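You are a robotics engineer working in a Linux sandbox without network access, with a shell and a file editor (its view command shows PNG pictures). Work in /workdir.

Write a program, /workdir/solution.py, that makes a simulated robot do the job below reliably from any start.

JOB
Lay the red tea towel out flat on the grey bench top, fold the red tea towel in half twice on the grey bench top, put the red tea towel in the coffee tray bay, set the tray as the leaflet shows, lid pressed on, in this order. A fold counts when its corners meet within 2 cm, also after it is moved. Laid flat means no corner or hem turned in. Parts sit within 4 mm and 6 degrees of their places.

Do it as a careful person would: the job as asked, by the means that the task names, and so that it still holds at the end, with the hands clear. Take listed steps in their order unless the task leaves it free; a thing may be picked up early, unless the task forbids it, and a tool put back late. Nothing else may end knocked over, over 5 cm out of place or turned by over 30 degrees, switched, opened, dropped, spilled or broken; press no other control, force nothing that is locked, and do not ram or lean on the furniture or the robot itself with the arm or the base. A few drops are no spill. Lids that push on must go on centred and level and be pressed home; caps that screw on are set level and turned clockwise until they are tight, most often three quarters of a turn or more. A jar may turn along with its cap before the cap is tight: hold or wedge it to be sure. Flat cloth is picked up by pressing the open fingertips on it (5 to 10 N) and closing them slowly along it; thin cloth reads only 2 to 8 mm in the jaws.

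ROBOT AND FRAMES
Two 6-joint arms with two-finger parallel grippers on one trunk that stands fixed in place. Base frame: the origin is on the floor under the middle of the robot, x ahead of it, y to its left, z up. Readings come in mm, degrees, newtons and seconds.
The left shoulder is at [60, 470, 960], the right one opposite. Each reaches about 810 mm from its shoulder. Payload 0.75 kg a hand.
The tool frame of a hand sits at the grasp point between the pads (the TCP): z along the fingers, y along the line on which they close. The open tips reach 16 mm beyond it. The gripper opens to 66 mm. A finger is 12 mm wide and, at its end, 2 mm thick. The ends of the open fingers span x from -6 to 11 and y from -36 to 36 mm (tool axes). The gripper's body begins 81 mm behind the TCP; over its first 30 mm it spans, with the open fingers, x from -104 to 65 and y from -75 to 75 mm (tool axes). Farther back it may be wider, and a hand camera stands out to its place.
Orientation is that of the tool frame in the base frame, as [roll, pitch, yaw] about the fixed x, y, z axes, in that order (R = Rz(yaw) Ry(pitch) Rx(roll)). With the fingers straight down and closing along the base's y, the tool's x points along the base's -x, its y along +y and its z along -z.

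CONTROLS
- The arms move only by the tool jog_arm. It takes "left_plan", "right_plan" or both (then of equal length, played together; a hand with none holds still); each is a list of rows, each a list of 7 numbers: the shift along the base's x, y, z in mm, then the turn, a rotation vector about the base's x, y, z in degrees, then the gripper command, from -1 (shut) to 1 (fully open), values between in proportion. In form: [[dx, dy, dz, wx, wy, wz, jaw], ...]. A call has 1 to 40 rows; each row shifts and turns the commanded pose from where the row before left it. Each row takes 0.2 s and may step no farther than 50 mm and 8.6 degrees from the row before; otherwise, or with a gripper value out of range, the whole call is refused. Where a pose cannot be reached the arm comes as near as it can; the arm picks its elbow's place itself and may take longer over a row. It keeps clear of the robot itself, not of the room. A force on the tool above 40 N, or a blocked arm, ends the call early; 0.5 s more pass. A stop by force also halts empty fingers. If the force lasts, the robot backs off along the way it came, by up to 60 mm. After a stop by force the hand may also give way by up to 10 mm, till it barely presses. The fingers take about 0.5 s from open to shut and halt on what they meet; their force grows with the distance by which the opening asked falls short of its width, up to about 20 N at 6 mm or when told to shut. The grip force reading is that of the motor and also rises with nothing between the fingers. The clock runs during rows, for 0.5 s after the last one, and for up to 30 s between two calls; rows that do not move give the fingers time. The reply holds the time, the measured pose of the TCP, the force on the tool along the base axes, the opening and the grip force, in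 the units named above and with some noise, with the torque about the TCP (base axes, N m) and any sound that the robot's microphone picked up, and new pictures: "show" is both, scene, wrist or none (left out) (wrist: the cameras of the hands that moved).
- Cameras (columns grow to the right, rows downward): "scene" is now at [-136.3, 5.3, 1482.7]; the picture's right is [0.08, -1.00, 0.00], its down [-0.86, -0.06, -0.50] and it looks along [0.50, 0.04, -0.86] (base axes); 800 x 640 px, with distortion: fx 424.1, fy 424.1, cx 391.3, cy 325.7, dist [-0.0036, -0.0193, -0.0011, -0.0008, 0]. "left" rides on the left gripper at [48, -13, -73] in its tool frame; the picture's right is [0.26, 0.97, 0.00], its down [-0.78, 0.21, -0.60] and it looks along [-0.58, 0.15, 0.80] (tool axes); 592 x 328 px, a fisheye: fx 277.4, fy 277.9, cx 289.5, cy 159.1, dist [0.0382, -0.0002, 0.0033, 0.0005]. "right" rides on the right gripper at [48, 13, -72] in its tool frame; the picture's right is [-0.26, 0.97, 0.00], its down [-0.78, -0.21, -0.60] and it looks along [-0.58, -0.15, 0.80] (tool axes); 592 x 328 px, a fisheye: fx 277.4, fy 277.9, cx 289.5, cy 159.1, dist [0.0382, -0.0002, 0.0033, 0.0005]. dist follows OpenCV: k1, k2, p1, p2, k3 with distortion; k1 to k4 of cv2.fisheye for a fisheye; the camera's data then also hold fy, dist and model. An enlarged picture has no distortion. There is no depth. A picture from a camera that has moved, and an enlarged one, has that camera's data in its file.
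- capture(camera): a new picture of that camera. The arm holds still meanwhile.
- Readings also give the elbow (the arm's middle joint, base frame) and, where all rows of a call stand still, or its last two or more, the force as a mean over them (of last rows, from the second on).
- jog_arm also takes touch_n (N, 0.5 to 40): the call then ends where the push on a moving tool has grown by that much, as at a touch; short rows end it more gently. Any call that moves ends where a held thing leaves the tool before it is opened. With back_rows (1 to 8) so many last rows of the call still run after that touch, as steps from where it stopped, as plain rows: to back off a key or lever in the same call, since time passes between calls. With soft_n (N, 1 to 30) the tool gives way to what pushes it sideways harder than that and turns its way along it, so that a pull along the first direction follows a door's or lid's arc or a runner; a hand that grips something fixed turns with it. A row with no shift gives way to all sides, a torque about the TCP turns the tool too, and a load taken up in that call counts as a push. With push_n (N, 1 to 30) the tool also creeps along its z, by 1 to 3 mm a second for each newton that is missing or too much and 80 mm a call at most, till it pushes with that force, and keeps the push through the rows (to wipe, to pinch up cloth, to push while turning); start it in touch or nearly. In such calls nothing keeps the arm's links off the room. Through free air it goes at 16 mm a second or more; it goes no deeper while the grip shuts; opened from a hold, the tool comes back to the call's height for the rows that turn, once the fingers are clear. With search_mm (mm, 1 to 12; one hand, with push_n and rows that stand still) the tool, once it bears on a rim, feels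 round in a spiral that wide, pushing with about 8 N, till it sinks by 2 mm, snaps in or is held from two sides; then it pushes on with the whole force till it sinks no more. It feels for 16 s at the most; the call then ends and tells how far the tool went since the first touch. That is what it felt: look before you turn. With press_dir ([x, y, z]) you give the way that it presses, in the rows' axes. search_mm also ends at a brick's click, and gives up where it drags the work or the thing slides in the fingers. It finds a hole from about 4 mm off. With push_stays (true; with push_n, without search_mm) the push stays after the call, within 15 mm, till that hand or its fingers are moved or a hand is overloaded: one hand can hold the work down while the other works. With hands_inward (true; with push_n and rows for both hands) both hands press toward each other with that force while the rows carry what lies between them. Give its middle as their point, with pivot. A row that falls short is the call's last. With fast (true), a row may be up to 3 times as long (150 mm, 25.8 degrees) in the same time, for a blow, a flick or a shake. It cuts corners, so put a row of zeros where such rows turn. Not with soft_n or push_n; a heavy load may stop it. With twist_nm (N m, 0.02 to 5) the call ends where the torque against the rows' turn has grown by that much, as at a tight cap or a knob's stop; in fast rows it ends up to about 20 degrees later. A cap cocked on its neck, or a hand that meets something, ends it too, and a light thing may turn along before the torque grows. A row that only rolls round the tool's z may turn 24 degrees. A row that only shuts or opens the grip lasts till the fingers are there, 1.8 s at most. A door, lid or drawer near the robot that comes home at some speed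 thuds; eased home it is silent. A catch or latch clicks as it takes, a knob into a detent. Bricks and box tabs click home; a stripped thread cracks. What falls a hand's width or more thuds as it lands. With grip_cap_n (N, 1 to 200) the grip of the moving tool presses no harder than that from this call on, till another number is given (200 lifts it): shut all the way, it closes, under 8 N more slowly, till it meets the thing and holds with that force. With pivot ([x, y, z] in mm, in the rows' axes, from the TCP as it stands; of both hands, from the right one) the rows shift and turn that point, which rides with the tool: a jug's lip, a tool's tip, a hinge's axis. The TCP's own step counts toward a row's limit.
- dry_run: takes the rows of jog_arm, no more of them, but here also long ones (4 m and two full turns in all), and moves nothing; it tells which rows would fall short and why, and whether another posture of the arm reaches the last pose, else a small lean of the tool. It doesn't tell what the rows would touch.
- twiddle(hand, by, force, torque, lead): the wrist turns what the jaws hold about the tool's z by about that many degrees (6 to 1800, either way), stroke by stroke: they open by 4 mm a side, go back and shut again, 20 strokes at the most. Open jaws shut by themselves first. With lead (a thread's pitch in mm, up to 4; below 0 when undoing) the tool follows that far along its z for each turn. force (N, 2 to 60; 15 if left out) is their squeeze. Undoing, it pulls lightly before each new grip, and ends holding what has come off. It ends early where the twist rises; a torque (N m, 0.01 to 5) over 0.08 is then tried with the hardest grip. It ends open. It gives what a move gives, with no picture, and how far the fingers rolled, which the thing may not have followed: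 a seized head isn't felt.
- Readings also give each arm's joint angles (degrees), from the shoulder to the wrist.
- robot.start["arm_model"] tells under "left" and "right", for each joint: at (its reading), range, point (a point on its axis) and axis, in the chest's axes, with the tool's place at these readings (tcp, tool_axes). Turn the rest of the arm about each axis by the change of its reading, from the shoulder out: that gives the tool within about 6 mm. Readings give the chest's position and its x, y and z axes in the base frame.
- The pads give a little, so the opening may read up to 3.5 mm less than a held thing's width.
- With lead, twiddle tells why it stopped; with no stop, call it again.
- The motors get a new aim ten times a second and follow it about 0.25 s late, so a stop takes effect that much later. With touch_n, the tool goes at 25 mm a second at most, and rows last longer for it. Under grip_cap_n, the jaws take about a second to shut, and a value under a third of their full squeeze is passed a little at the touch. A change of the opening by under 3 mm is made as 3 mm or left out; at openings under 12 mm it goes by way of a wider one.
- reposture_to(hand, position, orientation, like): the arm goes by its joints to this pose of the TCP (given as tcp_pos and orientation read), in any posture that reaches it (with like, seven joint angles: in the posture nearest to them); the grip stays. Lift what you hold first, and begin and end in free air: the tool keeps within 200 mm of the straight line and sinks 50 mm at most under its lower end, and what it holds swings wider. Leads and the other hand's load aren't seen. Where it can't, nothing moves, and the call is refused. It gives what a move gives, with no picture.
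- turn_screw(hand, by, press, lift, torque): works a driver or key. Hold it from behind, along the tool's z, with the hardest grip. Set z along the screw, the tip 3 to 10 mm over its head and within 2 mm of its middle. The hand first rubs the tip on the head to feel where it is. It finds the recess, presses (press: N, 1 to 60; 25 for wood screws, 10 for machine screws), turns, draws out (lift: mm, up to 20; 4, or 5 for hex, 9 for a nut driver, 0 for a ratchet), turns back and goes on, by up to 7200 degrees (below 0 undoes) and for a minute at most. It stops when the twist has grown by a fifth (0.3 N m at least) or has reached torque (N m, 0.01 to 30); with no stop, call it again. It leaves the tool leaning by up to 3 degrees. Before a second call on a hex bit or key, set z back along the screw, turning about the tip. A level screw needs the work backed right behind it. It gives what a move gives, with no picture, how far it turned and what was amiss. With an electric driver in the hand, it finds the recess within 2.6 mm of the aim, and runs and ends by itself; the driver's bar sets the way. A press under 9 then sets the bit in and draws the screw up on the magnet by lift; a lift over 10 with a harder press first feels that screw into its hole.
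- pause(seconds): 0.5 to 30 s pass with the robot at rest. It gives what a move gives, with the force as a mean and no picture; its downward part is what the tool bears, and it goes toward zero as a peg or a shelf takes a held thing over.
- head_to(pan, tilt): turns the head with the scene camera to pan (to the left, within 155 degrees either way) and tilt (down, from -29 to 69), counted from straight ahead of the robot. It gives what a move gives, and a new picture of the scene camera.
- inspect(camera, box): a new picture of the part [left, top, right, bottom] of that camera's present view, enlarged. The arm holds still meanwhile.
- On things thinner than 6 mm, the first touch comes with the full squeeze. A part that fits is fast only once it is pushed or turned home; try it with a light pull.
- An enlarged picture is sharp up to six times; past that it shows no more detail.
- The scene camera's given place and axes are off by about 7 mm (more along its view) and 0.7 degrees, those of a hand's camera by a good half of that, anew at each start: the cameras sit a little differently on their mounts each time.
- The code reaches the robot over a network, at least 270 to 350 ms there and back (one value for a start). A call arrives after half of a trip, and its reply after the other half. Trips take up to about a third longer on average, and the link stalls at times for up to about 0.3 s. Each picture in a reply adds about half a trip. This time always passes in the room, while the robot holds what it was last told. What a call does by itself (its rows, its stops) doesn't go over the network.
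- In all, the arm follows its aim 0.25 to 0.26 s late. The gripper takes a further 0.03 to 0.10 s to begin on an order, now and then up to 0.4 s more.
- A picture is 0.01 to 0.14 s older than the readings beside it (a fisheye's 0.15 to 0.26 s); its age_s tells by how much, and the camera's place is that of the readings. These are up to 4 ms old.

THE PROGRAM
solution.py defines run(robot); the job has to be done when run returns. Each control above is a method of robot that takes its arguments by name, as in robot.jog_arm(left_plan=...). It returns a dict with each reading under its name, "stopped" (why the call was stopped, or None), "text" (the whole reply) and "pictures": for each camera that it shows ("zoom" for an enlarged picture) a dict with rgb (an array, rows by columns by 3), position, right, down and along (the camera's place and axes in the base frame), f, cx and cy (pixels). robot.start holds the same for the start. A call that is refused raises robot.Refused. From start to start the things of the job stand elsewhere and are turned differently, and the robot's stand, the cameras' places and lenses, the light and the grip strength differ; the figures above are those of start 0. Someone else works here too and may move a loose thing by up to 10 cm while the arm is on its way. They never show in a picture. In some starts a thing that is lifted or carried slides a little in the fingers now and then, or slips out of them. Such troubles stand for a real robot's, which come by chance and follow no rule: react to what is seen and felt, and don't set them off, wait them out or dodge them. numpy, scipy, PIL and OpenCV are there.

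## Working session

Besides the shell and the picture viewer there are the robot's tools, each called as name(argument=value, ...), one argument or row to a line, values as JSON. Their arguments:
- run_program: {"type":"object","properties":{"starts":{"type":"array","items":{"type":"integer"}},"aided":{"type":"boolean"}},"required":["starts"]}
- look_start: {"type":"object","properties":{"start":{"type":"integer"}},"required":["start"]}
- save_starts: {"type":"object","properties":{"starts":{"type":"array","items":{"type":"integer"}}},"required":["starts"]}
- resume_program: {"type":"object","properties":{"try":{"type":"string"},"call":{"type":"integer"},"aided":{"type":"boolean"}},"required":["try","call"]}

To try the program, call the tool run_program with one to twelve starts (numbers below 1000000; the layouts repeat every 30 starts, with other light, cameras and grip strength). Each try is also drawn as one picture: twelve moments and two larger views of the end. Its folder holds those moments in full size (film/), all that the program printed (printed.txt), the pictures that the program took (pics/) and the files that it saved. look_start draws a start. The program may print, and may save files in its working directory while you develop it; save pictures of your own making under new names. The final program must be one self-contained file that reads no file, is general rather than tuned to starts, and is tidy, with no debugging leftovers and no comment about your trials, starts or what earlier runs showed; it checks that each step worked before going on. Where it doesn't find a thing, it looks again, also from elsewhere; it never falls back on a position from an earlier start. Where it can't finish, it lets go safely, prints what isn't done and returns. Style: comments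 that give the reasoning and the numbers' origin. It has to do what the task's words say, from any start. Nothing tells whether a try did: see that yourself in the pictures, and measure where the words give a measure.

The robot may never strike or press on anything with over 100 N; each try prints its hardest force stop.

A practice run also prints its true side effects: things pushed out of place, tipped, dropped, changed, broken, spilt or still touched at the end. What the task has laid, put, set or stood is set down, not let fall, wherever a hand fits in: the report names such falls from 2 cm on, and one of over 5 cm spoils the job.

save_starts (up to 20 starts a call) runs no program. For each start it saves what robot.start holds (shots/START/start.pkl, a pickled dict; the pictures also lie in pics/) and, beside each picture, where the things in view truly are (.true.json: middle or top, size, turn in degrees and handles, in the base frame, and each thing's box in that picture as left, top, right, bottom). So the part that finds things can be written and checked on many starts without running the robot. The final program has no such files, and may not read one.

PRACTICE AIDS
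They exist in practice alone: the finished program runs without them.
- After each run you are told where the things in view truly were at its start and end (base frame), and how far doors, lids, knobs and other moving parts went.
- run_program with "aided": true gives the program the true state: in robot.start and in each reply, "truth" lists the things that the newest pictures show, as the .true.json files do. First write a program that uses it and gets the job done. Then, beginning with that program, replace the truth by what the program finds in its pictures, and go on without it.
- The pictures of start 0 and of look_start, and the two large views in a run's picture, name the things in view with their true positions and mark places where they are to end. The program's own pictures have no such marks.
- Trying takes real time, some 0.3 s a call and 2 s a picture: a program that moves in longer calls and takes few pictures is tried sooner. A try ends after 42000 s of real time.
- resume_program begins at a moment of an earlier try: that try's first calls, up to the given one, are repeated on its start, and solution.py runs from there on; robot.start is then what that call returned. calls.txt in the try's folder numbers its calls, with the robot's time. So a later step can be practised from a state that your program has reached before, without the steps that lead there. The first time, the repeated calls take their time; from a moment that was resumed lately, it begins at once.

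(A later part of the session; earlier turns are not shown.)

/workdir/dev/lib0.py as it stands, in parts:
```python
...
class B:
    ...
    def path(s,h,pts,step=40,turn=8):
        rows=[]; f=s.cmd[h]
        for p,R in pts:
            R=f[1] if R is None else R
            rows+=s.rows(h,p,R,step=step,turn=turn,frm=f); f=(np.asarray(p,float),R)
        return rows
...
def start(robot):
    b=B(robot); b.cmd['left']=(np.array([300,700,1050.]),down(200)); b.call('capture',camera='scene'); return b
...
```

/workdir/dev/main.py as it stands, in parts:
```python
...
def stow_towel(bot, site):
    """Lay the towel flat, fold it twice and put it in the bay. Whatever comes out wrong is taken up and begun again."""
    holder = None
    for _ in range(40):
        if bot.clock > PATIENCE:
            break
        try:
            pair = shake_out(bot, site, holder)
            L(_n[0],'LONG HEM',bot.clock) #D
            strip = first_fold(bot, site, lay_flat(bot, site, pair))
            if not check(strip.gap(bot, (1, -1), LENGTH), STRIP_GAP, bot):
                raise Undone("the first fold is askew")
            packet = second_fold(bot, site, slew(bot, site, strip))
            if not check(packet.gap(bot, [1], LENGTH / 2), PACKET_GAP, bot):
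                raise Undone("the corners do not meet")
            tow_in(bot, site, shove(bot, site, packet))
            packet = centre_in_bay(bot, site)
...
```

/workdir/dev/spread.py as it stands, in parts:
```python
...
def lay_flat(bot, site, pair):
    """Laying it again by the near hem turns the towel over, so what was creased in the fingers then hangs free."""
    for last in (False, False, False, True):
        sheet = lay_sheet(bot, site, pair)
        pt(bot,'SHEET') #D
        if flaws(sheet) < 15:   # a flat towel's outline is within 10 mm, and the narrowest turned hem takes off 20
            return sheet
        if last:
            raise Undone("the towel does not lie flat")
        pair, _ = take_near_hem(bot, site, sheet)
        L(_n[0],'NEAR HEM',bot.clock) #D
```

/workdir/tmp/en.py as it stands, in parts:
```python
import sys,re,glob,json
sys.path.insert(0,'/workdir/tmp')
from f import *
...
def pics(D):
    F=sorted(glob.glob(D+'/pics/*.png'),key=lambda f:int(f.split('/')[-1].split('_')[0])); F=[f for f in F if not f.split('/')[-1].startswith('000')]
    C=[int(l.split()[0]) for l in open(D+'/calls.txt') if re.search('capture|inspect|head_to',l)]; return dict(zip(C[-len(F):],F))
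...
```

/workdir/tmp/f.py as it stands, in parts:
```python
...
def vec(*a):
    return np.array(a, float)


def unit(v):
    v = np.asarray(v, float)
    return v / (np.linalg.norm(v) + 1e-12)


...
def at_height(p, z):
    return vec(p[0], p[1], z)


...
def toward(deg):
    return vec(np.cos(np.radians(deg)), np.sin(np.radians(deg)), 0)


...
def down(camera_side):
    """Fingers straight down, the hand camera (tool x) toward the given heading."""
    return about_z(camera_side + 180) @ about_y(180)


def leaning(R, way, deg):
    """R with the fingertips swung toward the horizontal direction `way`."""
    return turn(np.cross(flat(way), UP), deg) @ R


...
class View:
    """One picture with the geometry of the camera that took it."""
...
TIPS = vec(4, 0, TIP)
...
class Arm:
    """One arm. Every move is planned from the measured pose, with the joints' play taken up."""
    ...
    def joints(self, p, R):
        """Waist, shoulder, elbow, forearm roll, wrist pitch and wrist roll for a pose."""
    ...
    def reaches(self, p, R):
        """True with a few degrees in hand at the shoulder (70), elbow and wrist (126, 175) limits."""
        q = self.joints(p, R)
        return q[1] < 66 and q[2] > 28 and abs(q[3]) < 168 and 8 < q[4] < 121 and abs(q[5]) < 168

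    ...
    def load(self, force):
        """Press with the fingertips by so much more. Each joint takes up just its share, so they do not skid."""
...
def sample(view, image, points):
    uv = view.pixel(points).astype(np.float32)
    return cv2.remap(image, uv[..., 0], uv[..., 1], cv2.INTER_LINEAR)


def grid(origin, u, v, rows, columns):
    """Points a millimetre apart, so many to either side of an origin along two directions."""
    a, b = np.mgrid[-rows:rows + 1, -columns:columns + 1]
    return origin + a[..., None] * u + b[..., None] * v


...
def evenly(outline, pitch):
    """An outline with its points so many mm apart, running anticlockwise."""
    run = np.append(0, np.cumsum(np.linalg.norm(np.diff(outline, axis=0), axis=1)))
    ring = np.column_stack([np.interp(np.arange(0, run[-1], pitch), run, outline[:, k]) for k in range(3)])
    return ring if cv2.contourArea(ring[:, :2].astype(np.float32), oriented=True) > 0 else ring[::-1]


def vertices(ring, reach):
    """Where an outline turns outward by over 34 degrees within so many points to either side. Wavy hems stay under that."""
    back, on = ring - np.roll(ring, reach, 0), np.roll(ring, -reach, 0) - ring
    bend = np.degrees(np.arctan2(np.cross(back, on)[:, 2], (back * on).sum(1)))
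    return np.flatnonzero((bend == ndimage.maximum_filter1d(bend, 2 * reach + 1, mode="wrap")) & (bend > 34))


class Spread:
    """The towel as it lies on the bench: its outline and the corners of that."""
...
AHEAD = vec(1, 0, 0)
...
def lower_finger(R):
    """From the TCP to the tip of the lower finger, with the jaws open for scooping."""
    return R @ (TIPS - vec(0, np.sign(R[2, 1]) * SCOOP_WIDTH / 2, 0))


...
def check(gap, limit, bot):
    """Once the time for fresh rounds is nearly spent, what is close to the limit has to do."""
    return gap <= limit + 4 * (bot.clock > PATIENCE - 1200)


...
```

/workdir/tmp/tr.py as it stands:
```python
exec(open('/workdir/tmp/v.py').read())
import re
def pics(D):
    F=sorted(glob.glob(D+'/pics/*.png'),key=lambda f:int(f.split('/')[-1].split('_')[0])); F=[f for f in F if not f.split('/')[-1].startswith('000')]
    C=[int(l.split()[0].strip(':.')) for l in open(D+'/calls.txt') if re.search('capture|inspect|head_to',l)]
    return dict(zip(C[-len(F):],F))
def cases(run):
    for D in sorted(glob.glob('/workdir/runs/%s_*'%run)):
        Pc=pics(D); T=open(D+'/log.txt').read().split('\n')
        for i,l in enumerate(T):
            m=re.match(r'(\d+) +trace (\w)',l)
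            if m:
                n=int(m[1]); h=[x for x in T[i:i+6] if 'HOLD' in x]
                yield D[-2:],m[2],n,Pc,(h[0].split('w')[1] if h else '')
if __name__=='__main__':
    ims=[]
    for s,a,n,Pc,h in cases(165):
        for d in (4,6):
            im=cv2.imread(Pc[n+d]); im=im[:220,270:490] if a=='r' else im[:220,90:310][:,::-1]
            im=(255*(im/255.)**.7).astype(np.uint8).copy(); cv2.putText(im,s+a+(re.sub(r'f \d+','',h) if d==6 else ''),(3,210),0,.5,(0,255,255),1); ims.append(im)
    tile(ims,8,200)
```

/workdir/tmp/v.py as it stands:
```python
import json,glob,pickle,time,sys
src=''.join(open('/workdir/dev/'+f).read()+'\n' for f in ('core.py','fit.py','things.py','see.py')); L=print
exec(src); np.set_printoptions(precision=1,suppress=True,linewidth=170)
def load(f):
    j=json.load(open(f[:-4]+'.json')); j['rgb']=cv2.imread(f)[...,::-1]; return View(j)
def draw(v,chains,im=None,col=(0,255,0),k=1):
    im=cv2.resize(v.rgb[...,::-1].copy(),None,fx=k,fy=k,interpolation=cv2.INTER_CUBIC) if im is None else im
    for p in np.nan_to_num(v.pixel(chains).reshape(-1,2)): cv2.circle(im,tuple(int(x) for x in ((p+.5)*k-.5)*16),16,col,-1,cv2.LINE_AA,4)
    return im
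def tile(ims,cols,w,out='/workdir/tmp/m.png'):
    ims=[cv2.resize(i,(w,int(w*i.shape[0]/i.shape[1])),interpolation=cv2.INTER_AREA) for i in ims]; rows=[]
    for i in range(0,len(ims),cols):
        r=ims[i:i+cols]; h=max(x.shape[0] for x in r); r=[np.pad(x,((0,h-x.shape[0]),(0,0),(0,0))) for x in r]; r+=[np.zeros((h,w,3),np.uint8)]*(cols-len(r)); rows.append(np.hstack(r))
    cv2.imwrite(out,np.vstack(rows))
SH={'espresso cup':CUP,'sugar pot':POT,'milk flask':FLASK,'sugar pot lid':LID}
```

```bash
cd /workdir; cat > tmp/ev.py <<'E'
import sys,glob,pickle,re
sys.path.insert(0,'/workdir/tmp')
from f import *
np.set_printoptions(precision=0,suppress=True,linewidth=170)
def inner(view, corner, edge, inward, reach, th=8):
    light, steps = np.log(view.rgb[..., 0].astype(np.float32) + 10), []
    if reach<50: light=cv2.GaussianBlur(light,(0,0),1.2)
    for slant in np.linspace(-0.4, 0.4, 21):
        way = unit(edge + slant * inward)
        strip = sample(view, light, grid(corner + 14 * edge + 22 * way + reach/2 * inward, way / 2, inward / 2, 44, reach+12))
        fine, broad = (ndimage.gaussian_filter(strip, (4, blur), order=(0, 1)) for blur in (1.1, 2.5))
        steps.append(abs(np.median(fine - broad, 0)))
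    plain = np.max(steps, 0) / np.median(steps)
    hems = (plain > th) & (plain == ndimage.maximum_filter1d(plain, 9)) & (plain > 0.25 * ndimage.maximum_filter1d(plain, 21))
    pk=(plain > 5) & (plain == ndimage.maximum_filter1d(plain, 9))
    return np.flatnonzero(hems[12:-12]).max(initial=0) / 2, ' '.join('%d:%d'%((i-12)/2,plain[i]) for i in np.flatnonzero(pk))
R=[]
for f in sorted(glob.glob('/workdir/runs/16[789]_*/check*.pkl')):
    vd,C,c,u,w=pickle.load(open(f,'rb')); v=View.__new__(View); v.__dict__=vd; hand=v.position[2]<1200
    if len(C)<4: continue
    z=c[2]; sp=Spread(v,z); ring=evenly(sp.outline,.5); close=np.linalg.norm(ring-ring[np.argmin(ring@(u+w))],axis=1)<(40 if hand else 50)
    corner=at_height((ring[close]@u).min()*u+(ring[close]@w).min()*w,z)
    (a,sa),(b,sb)=inner(v,corner,w,u,36 if hand else 84),inner(v,corner,u,w,36 if hand else 84)
    E=np.array([(a,b)]+[((ring[i]-corner)@u,(ring[i]-corner)@w) for i in vertices(ring,6) if close[i]])
    t=np.linalg.norm(C[:,None]-C,axis=2).max(); K=(C@np.c_[u,w]); K-=K.min(0)
    print(re.sub('.*/(\\d+)_start(\\d+)/check(\\d+).pkl',r'\1s\2:\3',f),'HAND' if hand else 'head','true %.0f box %.0f pair %.0f'%(t,np.hypot(*E.max(0)),np.linalg.norm(E[:,None]-E,axis=2).max()),*['%d,%d'%tuple(e) for e in E],'|',*(['%d,%d'%tuple(e) for e in K[np.argsort(-C[:,2])]] if not hand else (sa,'/',sb)))
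E
python3 tmp/ev.py
```

```text
167s12:316 head true 28 box 29 pair 29 12,12 0,19 21,0 11,2 | 16,14 21,0 0,17 10,0
167s14:300 head true 17 box 15 pair 15 1,0 0,14 3,0 | 13,10 0,16 4,3 0,0
167s14:341 head true 21 box 19 pair 17 1,19 1,2 | 15,13 5,17 5,2 0,0
167s15:312 head true 23 box 18 pair 18 0,15 9,0 2,4 | 0,21 1,6 1,17 6,0
167s16:484 head true 35 box 31 pair 30 13,17 24,0 0,19 | 31,6 13,25 0,20 22,0
167s3:291 head true 24 box 25 pair 25 2,2 0,17 18,0 2,5 | 4,6 17,0 0,15 21,6
167s4:287 head true 28 box 27 pair 27 0,13 20,0 0,18 | 13,19 23,0 22,0 0,14
167s4:598 head true 31 box 35 pair 30 25,13 0,23 19,0 9,4 | 19,14 19,0 0,22 19,0
167s5:400 head true 35 box 36 pair 34 2,21 23,0 19,5 2,27 | 25,2 14,20 0,23 17,0
167s5:758 head true 29 box 30 pair 30 14,0 26,0 14,4 0,14 | 14,5 0,14 25,0 20,0
167s6:446 head true 17 box 17 pair 14 13,11 12,2 1,11 | 15,14 0,11 11,0 9,0
167s7:575 head true 30 box 31 pair 30 15,11 17,0 12,4 1,25 | 19,0 16,12 11,1 0,21
167s9:302 head true 27 box 29 pair 28 0,18 11,19 0,25 12,0 | 16,2 12,17 0,22 13,0
168s19:361 head true 14 box 17 pair 13 16,1 4,5 | 12,0 0,0 6,1 1,3
168s20:420 head true 25 box 7 pair 3 1,4 4,3 | 15,19 7,7 0,9 3,0
168s20:463 head true 39 box 36 pair 33 2,36 4,3 | 22,30 18,22 1,0 0,0
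168s21:352 head true 18 box 20 pair 19 14,1 13,2 0,13 | 14,0 0,10 12,12 10,7
168s22:276 head true 18 box 9 pair 6 0,3 0,9 | 17,0 12,6 0,2 8,5
168s22:318 head true 19 box 8 pair 6 0,2 1,8 | 16,0 0,8 11,10 9,6
168s23:434 head true 12 box 12 pair 11 0,7 9,2 2,7 | 7,10 0,5 8,1 7,0
168s23:477 head true 10 box 15 pair 11 8,12 8,2 1,11 | 5,8 0,8 6,2 4,0
168s24:419 head true 71 box 69 pair 64 68,3 4,4 36,0 | 68,7 3,0 0,17 0,8
168s25:284 head true 14 box 5 pair 4 0,5 1,1 | 12,6 0,0 2,4 3,9
168s25:326 head true 12 box 6 pair 4 0,6 1,1 | 11,2 0,0 0,4 1,4
169s29:676 head true 22 box 22 pair 21 5,0 14,0 0,15 | 16,0 17,4 17,0 0,13
169s31:315 head true 14 box 16 pair 14 0,1 2,14 7,1 | 10,4 6,0 0,11 4,3
169s31:359 head true 18 box 23 pair 16 18,13 10,0 2,11 | 18,7 0,8 15,6 3,0
169s31:364 HAND true 18 box 20 pair 17 16,10 0,11 1,1 | -5:40 3:104 16:80 / 2:89 10:67
169s31:369 HAND true 18 box 22 pair 18 17,11 0,12 2,1 | -5:40 3:147 17:50 / 0:136 8:85 11:84
169s31:374 HAND true 18 box 20 pair 16 16,10 0,10 3,1 | -5:50 1:193 16:64 / 0:66 6:26 10:53
169s31:379 HAND true 18 box 21 pair 17 17,10 0,10 3,1 | 1:124 17:43 / 0:67 6:22 10:42 19:5
169s36:382 head true 68 box 15 pair 13 11,2 12,3 0,9 | 12,0 0,5 47,54 2,11
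169s36:425 head true 66 box 15 pair 13 9,8 12,1 0,7 | 11,0 0,6 47,52 0,9
169s36:430 HAND true 66 box 18 pair 18 14,0 0,11 13,1 2,7 | 0:153 14:65 / 0:128
169s36:435 HAND true 66 box 17 pair 16 14,1 0,9 13,1 2,7 | 0:143 14:41 / 1:250
169s36:440 HAND true 66 box 15 pair 13 12,1 12,1 1,7 | 0:126 12:55 / -5:10 1:95
169s36:445 HAND true 66 box 16 pair 14 13,0 13,1 2,7 | 0:114 13:42 / 0:127 26:5
169s37:272 head true 23 box 26 pair 21 21,10 11,0 6,3 0,14 | 21,12 0,17 8,0 2,1
169s37:316 head true 27 box 35 pair 29 19,22 6,0 0,29 | 17,19 0,26 8,0 0,0
169s37:321 HAND true 27 box 36 pair 33 25,26 5,0 | 6:152 12:83 25:154 / 1:59 21:36 26:14
169s37:326 HAND true 27 box 40 pair 36 26,30 5,0 | 5:158 12:71 26:136 / 0:71 22:101 30:13
169s37:331 HAND true 27 box 31 pair 26 23,20 6,0 | 4:121 9:37 23:90 / -5:7 1:38 14:5 20:28 27:5
169s37:336 HAND true 27 box 34 pair 30 23,25 5,0 | 5:120 9:52 23:88 / 1:29 20:22 25:10
169s38:283 head true 17 box 17 pair 15 0,2 0,16 2,5 | 12,0 4,0 7,0 0,10
169s38:333 head true 36 box 32 pair 31 17,0 19,3 3,18 0,25 | 2,16 0,23 18,2 27,0
169s38:338 HAND true 36 box 37 pair 36 28,2 0,23 18,2 2,16 | 0:236 19:30 28:46 / 0:78 2:46
169s38:343 HAND true 36 box 37 pair 36 28,2 0,24 18,2 2,16 | 0:216 17:21 28:49 / -1:114 2:83
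169s38:348 HAND true 36 box 36 pair 33 27,4 0,23 18,2 2,16 | -5:77 0:184 17:31 27:52 / -3:47 0:43 4:17
169s38:353 HAND true 36 box 32 pair 27 27,5 18,2 2,17 | -5:45 0:164 19:27 27:47 / -2:53 5:16
169s39:314 head true 23 box 24 pair 23 0,2 0,15 18,2 5,6 | 18,0 0,12 4,4 2,0
169s39:374 head true 23 box 28 pair 26 15,0 20,0 5,11 1,18 | 0,15 1,12 0,11 16,0
169s39:379 HAND true 23 box 22 pair 20 18,10 17,0 0,11 | -5:92 -2:149 18:119 / -5:11 0:153 10:9
169s39:384 HAND true 23 box 20 pair 19 16,8 16,0 0,10 | -5:112 0:233 16:120 / 0:253 8:13 41:7
169s39:389 HAND true 23 box 21 pair 20 15,0 16,1 0,11 | -2:293 15:120 / 0:118 10:5
169s39:394 HAND true 23 box 21 pair 20 16,0 17,0 0,11 | 0:237 16:106 / 0:118 10:7
```

```bash
cd /workdir; cat tmp/fl.py | head -30; python3 tmp/fl.py 169 15 | cut -c1-150; grep -v "torque grew" runs/169_start29/log.txt | grep -B13 "^348 UNDONE" | sed -E 's/ +/ /g' | cut -c1-110
```

```text
__name__='x'; exec(open('/workdir/tmp/tr.py').read())
ims=[]
for D in sorted(glob.glob('/workdir/runs/%s_*'%sys.argv[1])):
    Pc=pics(D); T=open(D+'/log.txt').read()
    for m in re.finditer(r'(\d+) SHEET ([^\n]*)\n +sides short \[([^\]]*)\] blunt \[([^\]]*)\].*area ([\d.]+)',T):
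        f=max(*map(float,m[3].split()),*[1.25*float(x) for x in m[4].split()],350*(1-float(m[5])))
        if f<float(sys.argv[2]):
            im=cv2.imread(Pc[int(m[1])]); cv2.putText(im,'%s %.0f %s'%(D[-7:],f,m[2].split('top')[-1]),(3,36),0,1.3,(0,255,255),3); ims.append(im)
tile(ims,6,300)
 330 right hand out of reach, approached as far as the arm can: row 1 (row 1: joint 2 at its end (1 is at the 
 r shift [-20.7 61.5] level -5.7 z 743
 331 right hand out of reach, approached as far as the arm can: row 7 (row 7: joint 2 at its end (1 is at the 
 HOLD r a22 d30 w 0.0 f 25 (6 -26 -22)
 337 right hand out of reach, approached as far as the arm can: row 3 (row 3: joint 2 at its end (1 is at the 
 339 right hand out of reach, approached as far as the arm can: row 4 (row 4: joint 2 at its end (1 is at the 
 340 right hand out of reach, approached as far as the arm can: row 5 (row 5: joint 2 at its end (1 is at the 
 342 right hand out of reach, approached as far as the arm can: row 3 (row 3: joint 2 at its end (1 is at the 
 343 right hand out of reach, approached as far as the arm can: row 2 (row 2: joint 2 at its end (1 is at the 
 345 right hand out of reach, approached as far as the arm can: row 1 (row 1: joint 2 at its end (1 is at the 
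 r shift [-34.7 71. ] level -6.9 z 744
 346 right hand out of reach, approached as far as the arm can: row 10 (row 10: joint 2 at its end (1 is at th
 HOLD r a22 d32 w 0.0 f 26 (1 -23 -23)
348 UNDONE t=672 the cloth could not be pinched 
```

```bash
cd /workdir; grep -v "torque grew\|out of reach" runs/169_start29/log.txt | grep -B12 "^348 UNDONE" | sed -E 's/ +/ /g' | cut -c1-110 | head -8; cat > tmp/sh.py <<'E'
__name__='x'; exec(open('/workdir/tmp/en.py').read())
ims={1:[],2:[]}; n={1:0,2:0}
for D in sorted(glob.glob('/workdir/runs/%s_*'%sys.argv[1])):
    Pc=pics(D); T=open(D+'/log.txt').read()
    for m in re.finditer(r'(\d+) SHEET ([^\n]*)\n +sides short \[([^\]]*)\] blunt \[([^\]]*)\].*area ([\d.]+) (\d)',T):
        f=max(*map(float,m[3].split()),*[2*float(x) for x in m[4].split()],350*(1-float(m[5])),20*(int(m[6])-4))
        k=1 if T.rfind('LONG HEM',0,m.start())>T.rfind('NEAR HEM',0,m.start()) else 2; n[k]+=1
        b=re.findall(r'BITE . (\S+)',T[:m.start()])[-2:]
        if f>=15:
            im=cv2.imread(Pc[int(m[1])]); cv2.putText(im,'%d %s:%s f%.0f %s'%(k,D[-2:],m[1],f,' '.join(b)),(3,50),0,1.8,(0,255,255),4); ims[k].append(im)
print(n,{k:len(v) for k,v in ims.items()}); tile(ims[1]+ims[2],7,214)
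E
python3 tmp/sh.py 169
```

```text
278 DIAGONAL 554.1
285 triangle t=572 405,139,1 544,-160,41 356,6,4 530,342,7 top 48 open 0.51
 tip [405.3 141.7] ang 113 blunt 9 d 319 shows 0.53
 tip [350.7 2.2] ang 93 blunt 3 d 346 shows 0.70
 r shift [ 3. 43.1] level -4.2 z 742
 HOLD r a22 d26 w 0.0 f 23 (19 -11 -16)
 r shift [-8.1 51.7] level -5.3 z 743
 HOLD r a22 d28 w 0.0 f 21 (10 -18 -20)
{1: 22, 2: 12} {1: 15, 2: 4}
```

View /workdir/tmp/m.png

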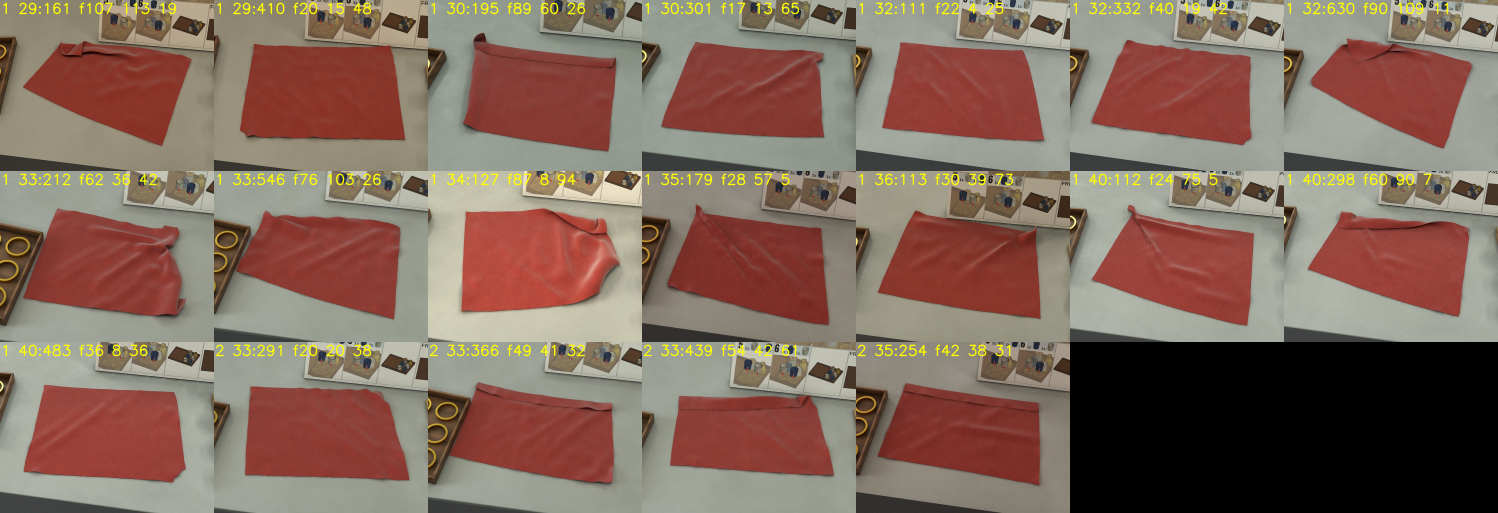

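```bash
cd /workdir; cat > tmp/sl.py <<'E'
import glob,re,sys,numpy as np
R=[];Q=[]
for run in sys.argv[1:]:
 for D in sorted(glob.glob('/workdir/runs/%s_*'%run)):
    T=open(D+'/log.txt').read()
    for m in re.finditer(r'(\d+) SHEET ([^\n]*)\n +sides short \[([^\]]*)\] blunt \[([^\]]*)\].*area ([\d.]+)',T):
        if T.rfind('LONG HEM',0,m.start())>T.rfind('NEAR HEM',0,m.start()): continue
        b=np.array(re.findall(r'BITE . (\S+) (\S+) (\S+) (\S+)',T[:m.start()])[-2:],float); a=np.array(re.findall(r'HOLD . a(\d+) d24',T[:m.start()])[-2:],float)
        s=[float(x) for x in m[3].split()]
        R.append((round(392-a.sum()+6+b[:,2].sum()),D[-11:],m[1],'FLOP' if min(s[2:])>20 else '',b[:,0].tolist(),b[:,3].tolist()))
    for m in re.finditer(r'HELD 1\n.*?(\d+) FOLD1 [^\n]* GAP (\S+) (\S+)',T,re.S):
        A=re.findall(r'aim \[([^\]]*)\] \[([^\]]*)\]',m[0]); l,r=[float(x.split()[1]) for x in A[0]]
        Q.append((round(l-r),'FLOP' if float(m[2])>40 else ''))
for r in sorted(R): print(*r)
print(sorted(Q))
E
python3 tmp/sl.py 168 169
```

```text
361 168_start27 202 FLOP [18.0, 26.0] [21.0, 16.0]
364 168_start20 245  [29.0, 42.0] [21.0, 7.0]
367 168_start17 346 FLOP [29.0, 39.0] [27.0, 36.0]
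370 168_start20 710  [26.0, 23.0] [16.0, 22.0]
370 168_start24 256  [7.0, 30.0] [8.0, 29.0]
371 168_start28 412  [29.0, 37.0] [25.0, 36.0]
372 168_start27 361  [19.0, 35.0] [21.0, 34.0]
377 169_start35 334  [23.0, 18.0] [23.0, 20.0]
379 168_start28 693  [19.0, 39.0] [2.0, 38.0]
379 169_start33 439  [42.0, 61.0] [40.0, 18.0]
380 169_start33 624  [23.0, 6.0] [22.0, 8.0]
381 168_start27 697  [17.0, 30.0] [18.0, 29.0]
381 169_start29 510  [37.0, 33.0] [27.0, 29.0]
385 168_start26 197  [22.0, 24.0] [25.0, 17.0]
385 169_start36 191  [28.0, 38.0] [24.0, 38.0]
388 168_start23 257  [35.0, 34.0] [36.0, 34.0]
390 169_start33 291  [20.0, 38.0] [16.0, 8.0]
391 169_start40 567  [16.0, 30.0] [15.0, 28.0]
393 168_start21 198  [14.0, 34.0] [15.0, 31.0]
393 168_start27 279  [33.0, 37.0] [32.0, 37.0]
394 169_start30 380  [26.0, 28.0] [29.0, 25.0]
394 169_start32 414  [24.0, 38.0] [17.0, 36.0]
394 169_start33 366 FLOP [41.0, 32.0] [35.0, 27.0]
401 169_start32 193  [29.0, 35.0] [29.0, 35.0]
402 169_start35 254 FLOP [38.0, 31.0] [34.0, 34.0]
404 168_start19 202  [28.0, 22.0] [27.0, 19.0]
404 168_start19 627  [31.0, 22.0] [31.0, 24.0]
[(-15, ''), (-7, ''), (-7, ''), (-5, ''), (-3, ''), (-3, 'FLOP'), (-2, ''), (-1, ''), (-1, ''), (0, ''), (1, ''), (2, ''), (3, 'FLOP'), (5, ''), (5, 'FLOP'), (6, ''), (10, ''), (12, ''), (16, ''), (17, ''), (17, ''), (17, '')]
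```

```bash
cd /workdir; cat > tmp/t2.py <<'E'
import sys,glob,pickle,re; sys.path.insert(0,'tmp')
from f import *
np.set_printoptions(precision=0,suppress=True,linewidth=170)
class B: now={'left_gripper_width':60,'right_gripper_width':60}
l,r=Arm(B,'left'),Arm(B,'right')
for a in (l,r):
  for m in (-20,0,122):
    o=[]
    for lean in (15,0,-8):
        R=leaning(leaning(down(90*a.side),-a.side*toward(90),18),AHEAD,lean); p=vec(230,m+175*a.side,1040)-R@TIPS; o.append((a.joints(p,R),bool(a.reaches(p,R))))
    R=leaning(leaning(down(90*a.side),-a.side*toward(90),-15),AHEAD,45); p=vec(375,m+(160 if a is l else -135),746)-lower_finger(R)
    print(a.name,m,*o,'trace',a.joints(p,R),a.reaches(p,R))
def diag(view,corner,u,v):
    light,steps=np.log(view.rgb[...,0].astype(np.float32)+10),[]
    inward,edge=unit(u+v),unit(u-v)
    for slant in np.linspace(-0.4,0.4,21):
        way=unit(edge+slant*inward)
        strip=sample(view,light,grid(corner+50*inward,way/2,inward/2,36,62))
        fine,broad=(ndimage.gaussian_filter(strip,(4,blur),order=(0,1)) for blur in (1.1,2.5))
        steps.append(abs(np.median(fine-broad,0)))
    p=(np.max(steps,0)/np.median(steps))[8:-8]; return '%d@%d'%(p.max(),p.argmax()/2+23)
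o=[]
for f in sorted(glob.glob('/workdir/runs/16[789]_*/check*.pkl')):
    vd,C,c,u,w=pickle.load(open(f,'rb')); v=View.__new__(View); v.__dict__=vd
    if len(C)==2: o.append((round(np.linalg.norm(C[0]-C[1])),diag(v,c,u,w)))
print(*['%d:%s'%x for x in sorted(o)])
E
python3 tmp/t2.py
```

```text
left -20 (array([-65., -15., 110.,   6.,  63.,  25.]), True) (array([-56., -10., 104., -10.,  72.,  36.]), True) (array([-52.,  -7., 101., -18.,  77.,  40.]), True) trace [-64.  41.  99.  62.  55. -25.] True
left 0 (array([-63., -19., 113.,   5.,  63.,  28.]), True) (array([-54., -14., 107., -11.,  72.,  38.]), True) (array([-49., -10., 104., -18.,  78.,  42.]), True) trace [-63.  39. 104.  65.  53. -27.] True
left 122 (array([-43., -38., 127.,  -3.,  68.,  50.]), True) (array([-33., -30., 121., -15.,  80.,  59.]), True) (array([-29., -25., 117., -20.,  86.,  61.]), True) trace [-52.  29. 128.  85.  45. -44.] True
right -20 (array([ 61., -22., 116.,  -4.,  63., -30.]), True) (array([ 51., -17., 110.,  12.,  73., -41.]), True) (array([ 47., -13., 107.,  18.,  78., -44.]), True) trace [ 63.  40. 103. -64.  54.  27.] True
right 0 (array([ 63., -19., 113.,  -5.,  63., -28.]), True) (array([ 54., -14., 107.,  11.,  72., -38.]), True) (array([ 49., -10., 104.,  18.,  78., -42.]), True) trace [ 64.  42.  98. -62.  56.  24.] True
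right 122 (array([ 72.,   3.,  91.,  -9.,  65., -18.]), True) (array([ 64.,   6.,  85.,   8.,  73., -27.]), True) (array([ 61.,   9.,  81.,  16.,  78., -30.]), True) trace [ 70.  59.  60. -51.  71.   8.] True
2:4@51 2:5@48 3:4@32 3:4@40 3:4@60 3:5@36 3:5@38 3:6@37 4:5@32 4:5@33 4:5@50 4:5@59 5:4@61 5:5@27 5:5@29 5:6@44 5:6@60 5:7@50 6:4@34 6:4@37 6:4@66 6:5@43 6:5@64 6:5@72 7:4@33 7:5@30 7:5@34 7:5@39 7:5@41 7:5@49 7:5@52 7:5@69 8:4@54 8:4@55 8:6@32 8:6@38 9:4@41 9:4@66 9:4@71 9:5@69 10:6@35 11:5@29 11:5@36 11:6@28 12:4@23 12:4@70 12:5@64 12:6@30 13:4@72 13:5@27 13:5@32 13:5@54 13:5@61 14:4@24 14:4@46 14:5@74 14:6@56 14:7@33 15:5@41 15:5@71 15:7@45 16:4@67 16:5@51 18:5@28 18:5@43 18:5@74 20:4@75 29:5@61 42:5@77 44:6@65 66:83@53 67:5@65 68:5@42 68:5@74 74:5@37 79:4@31 80:6@69 93:5@59
```

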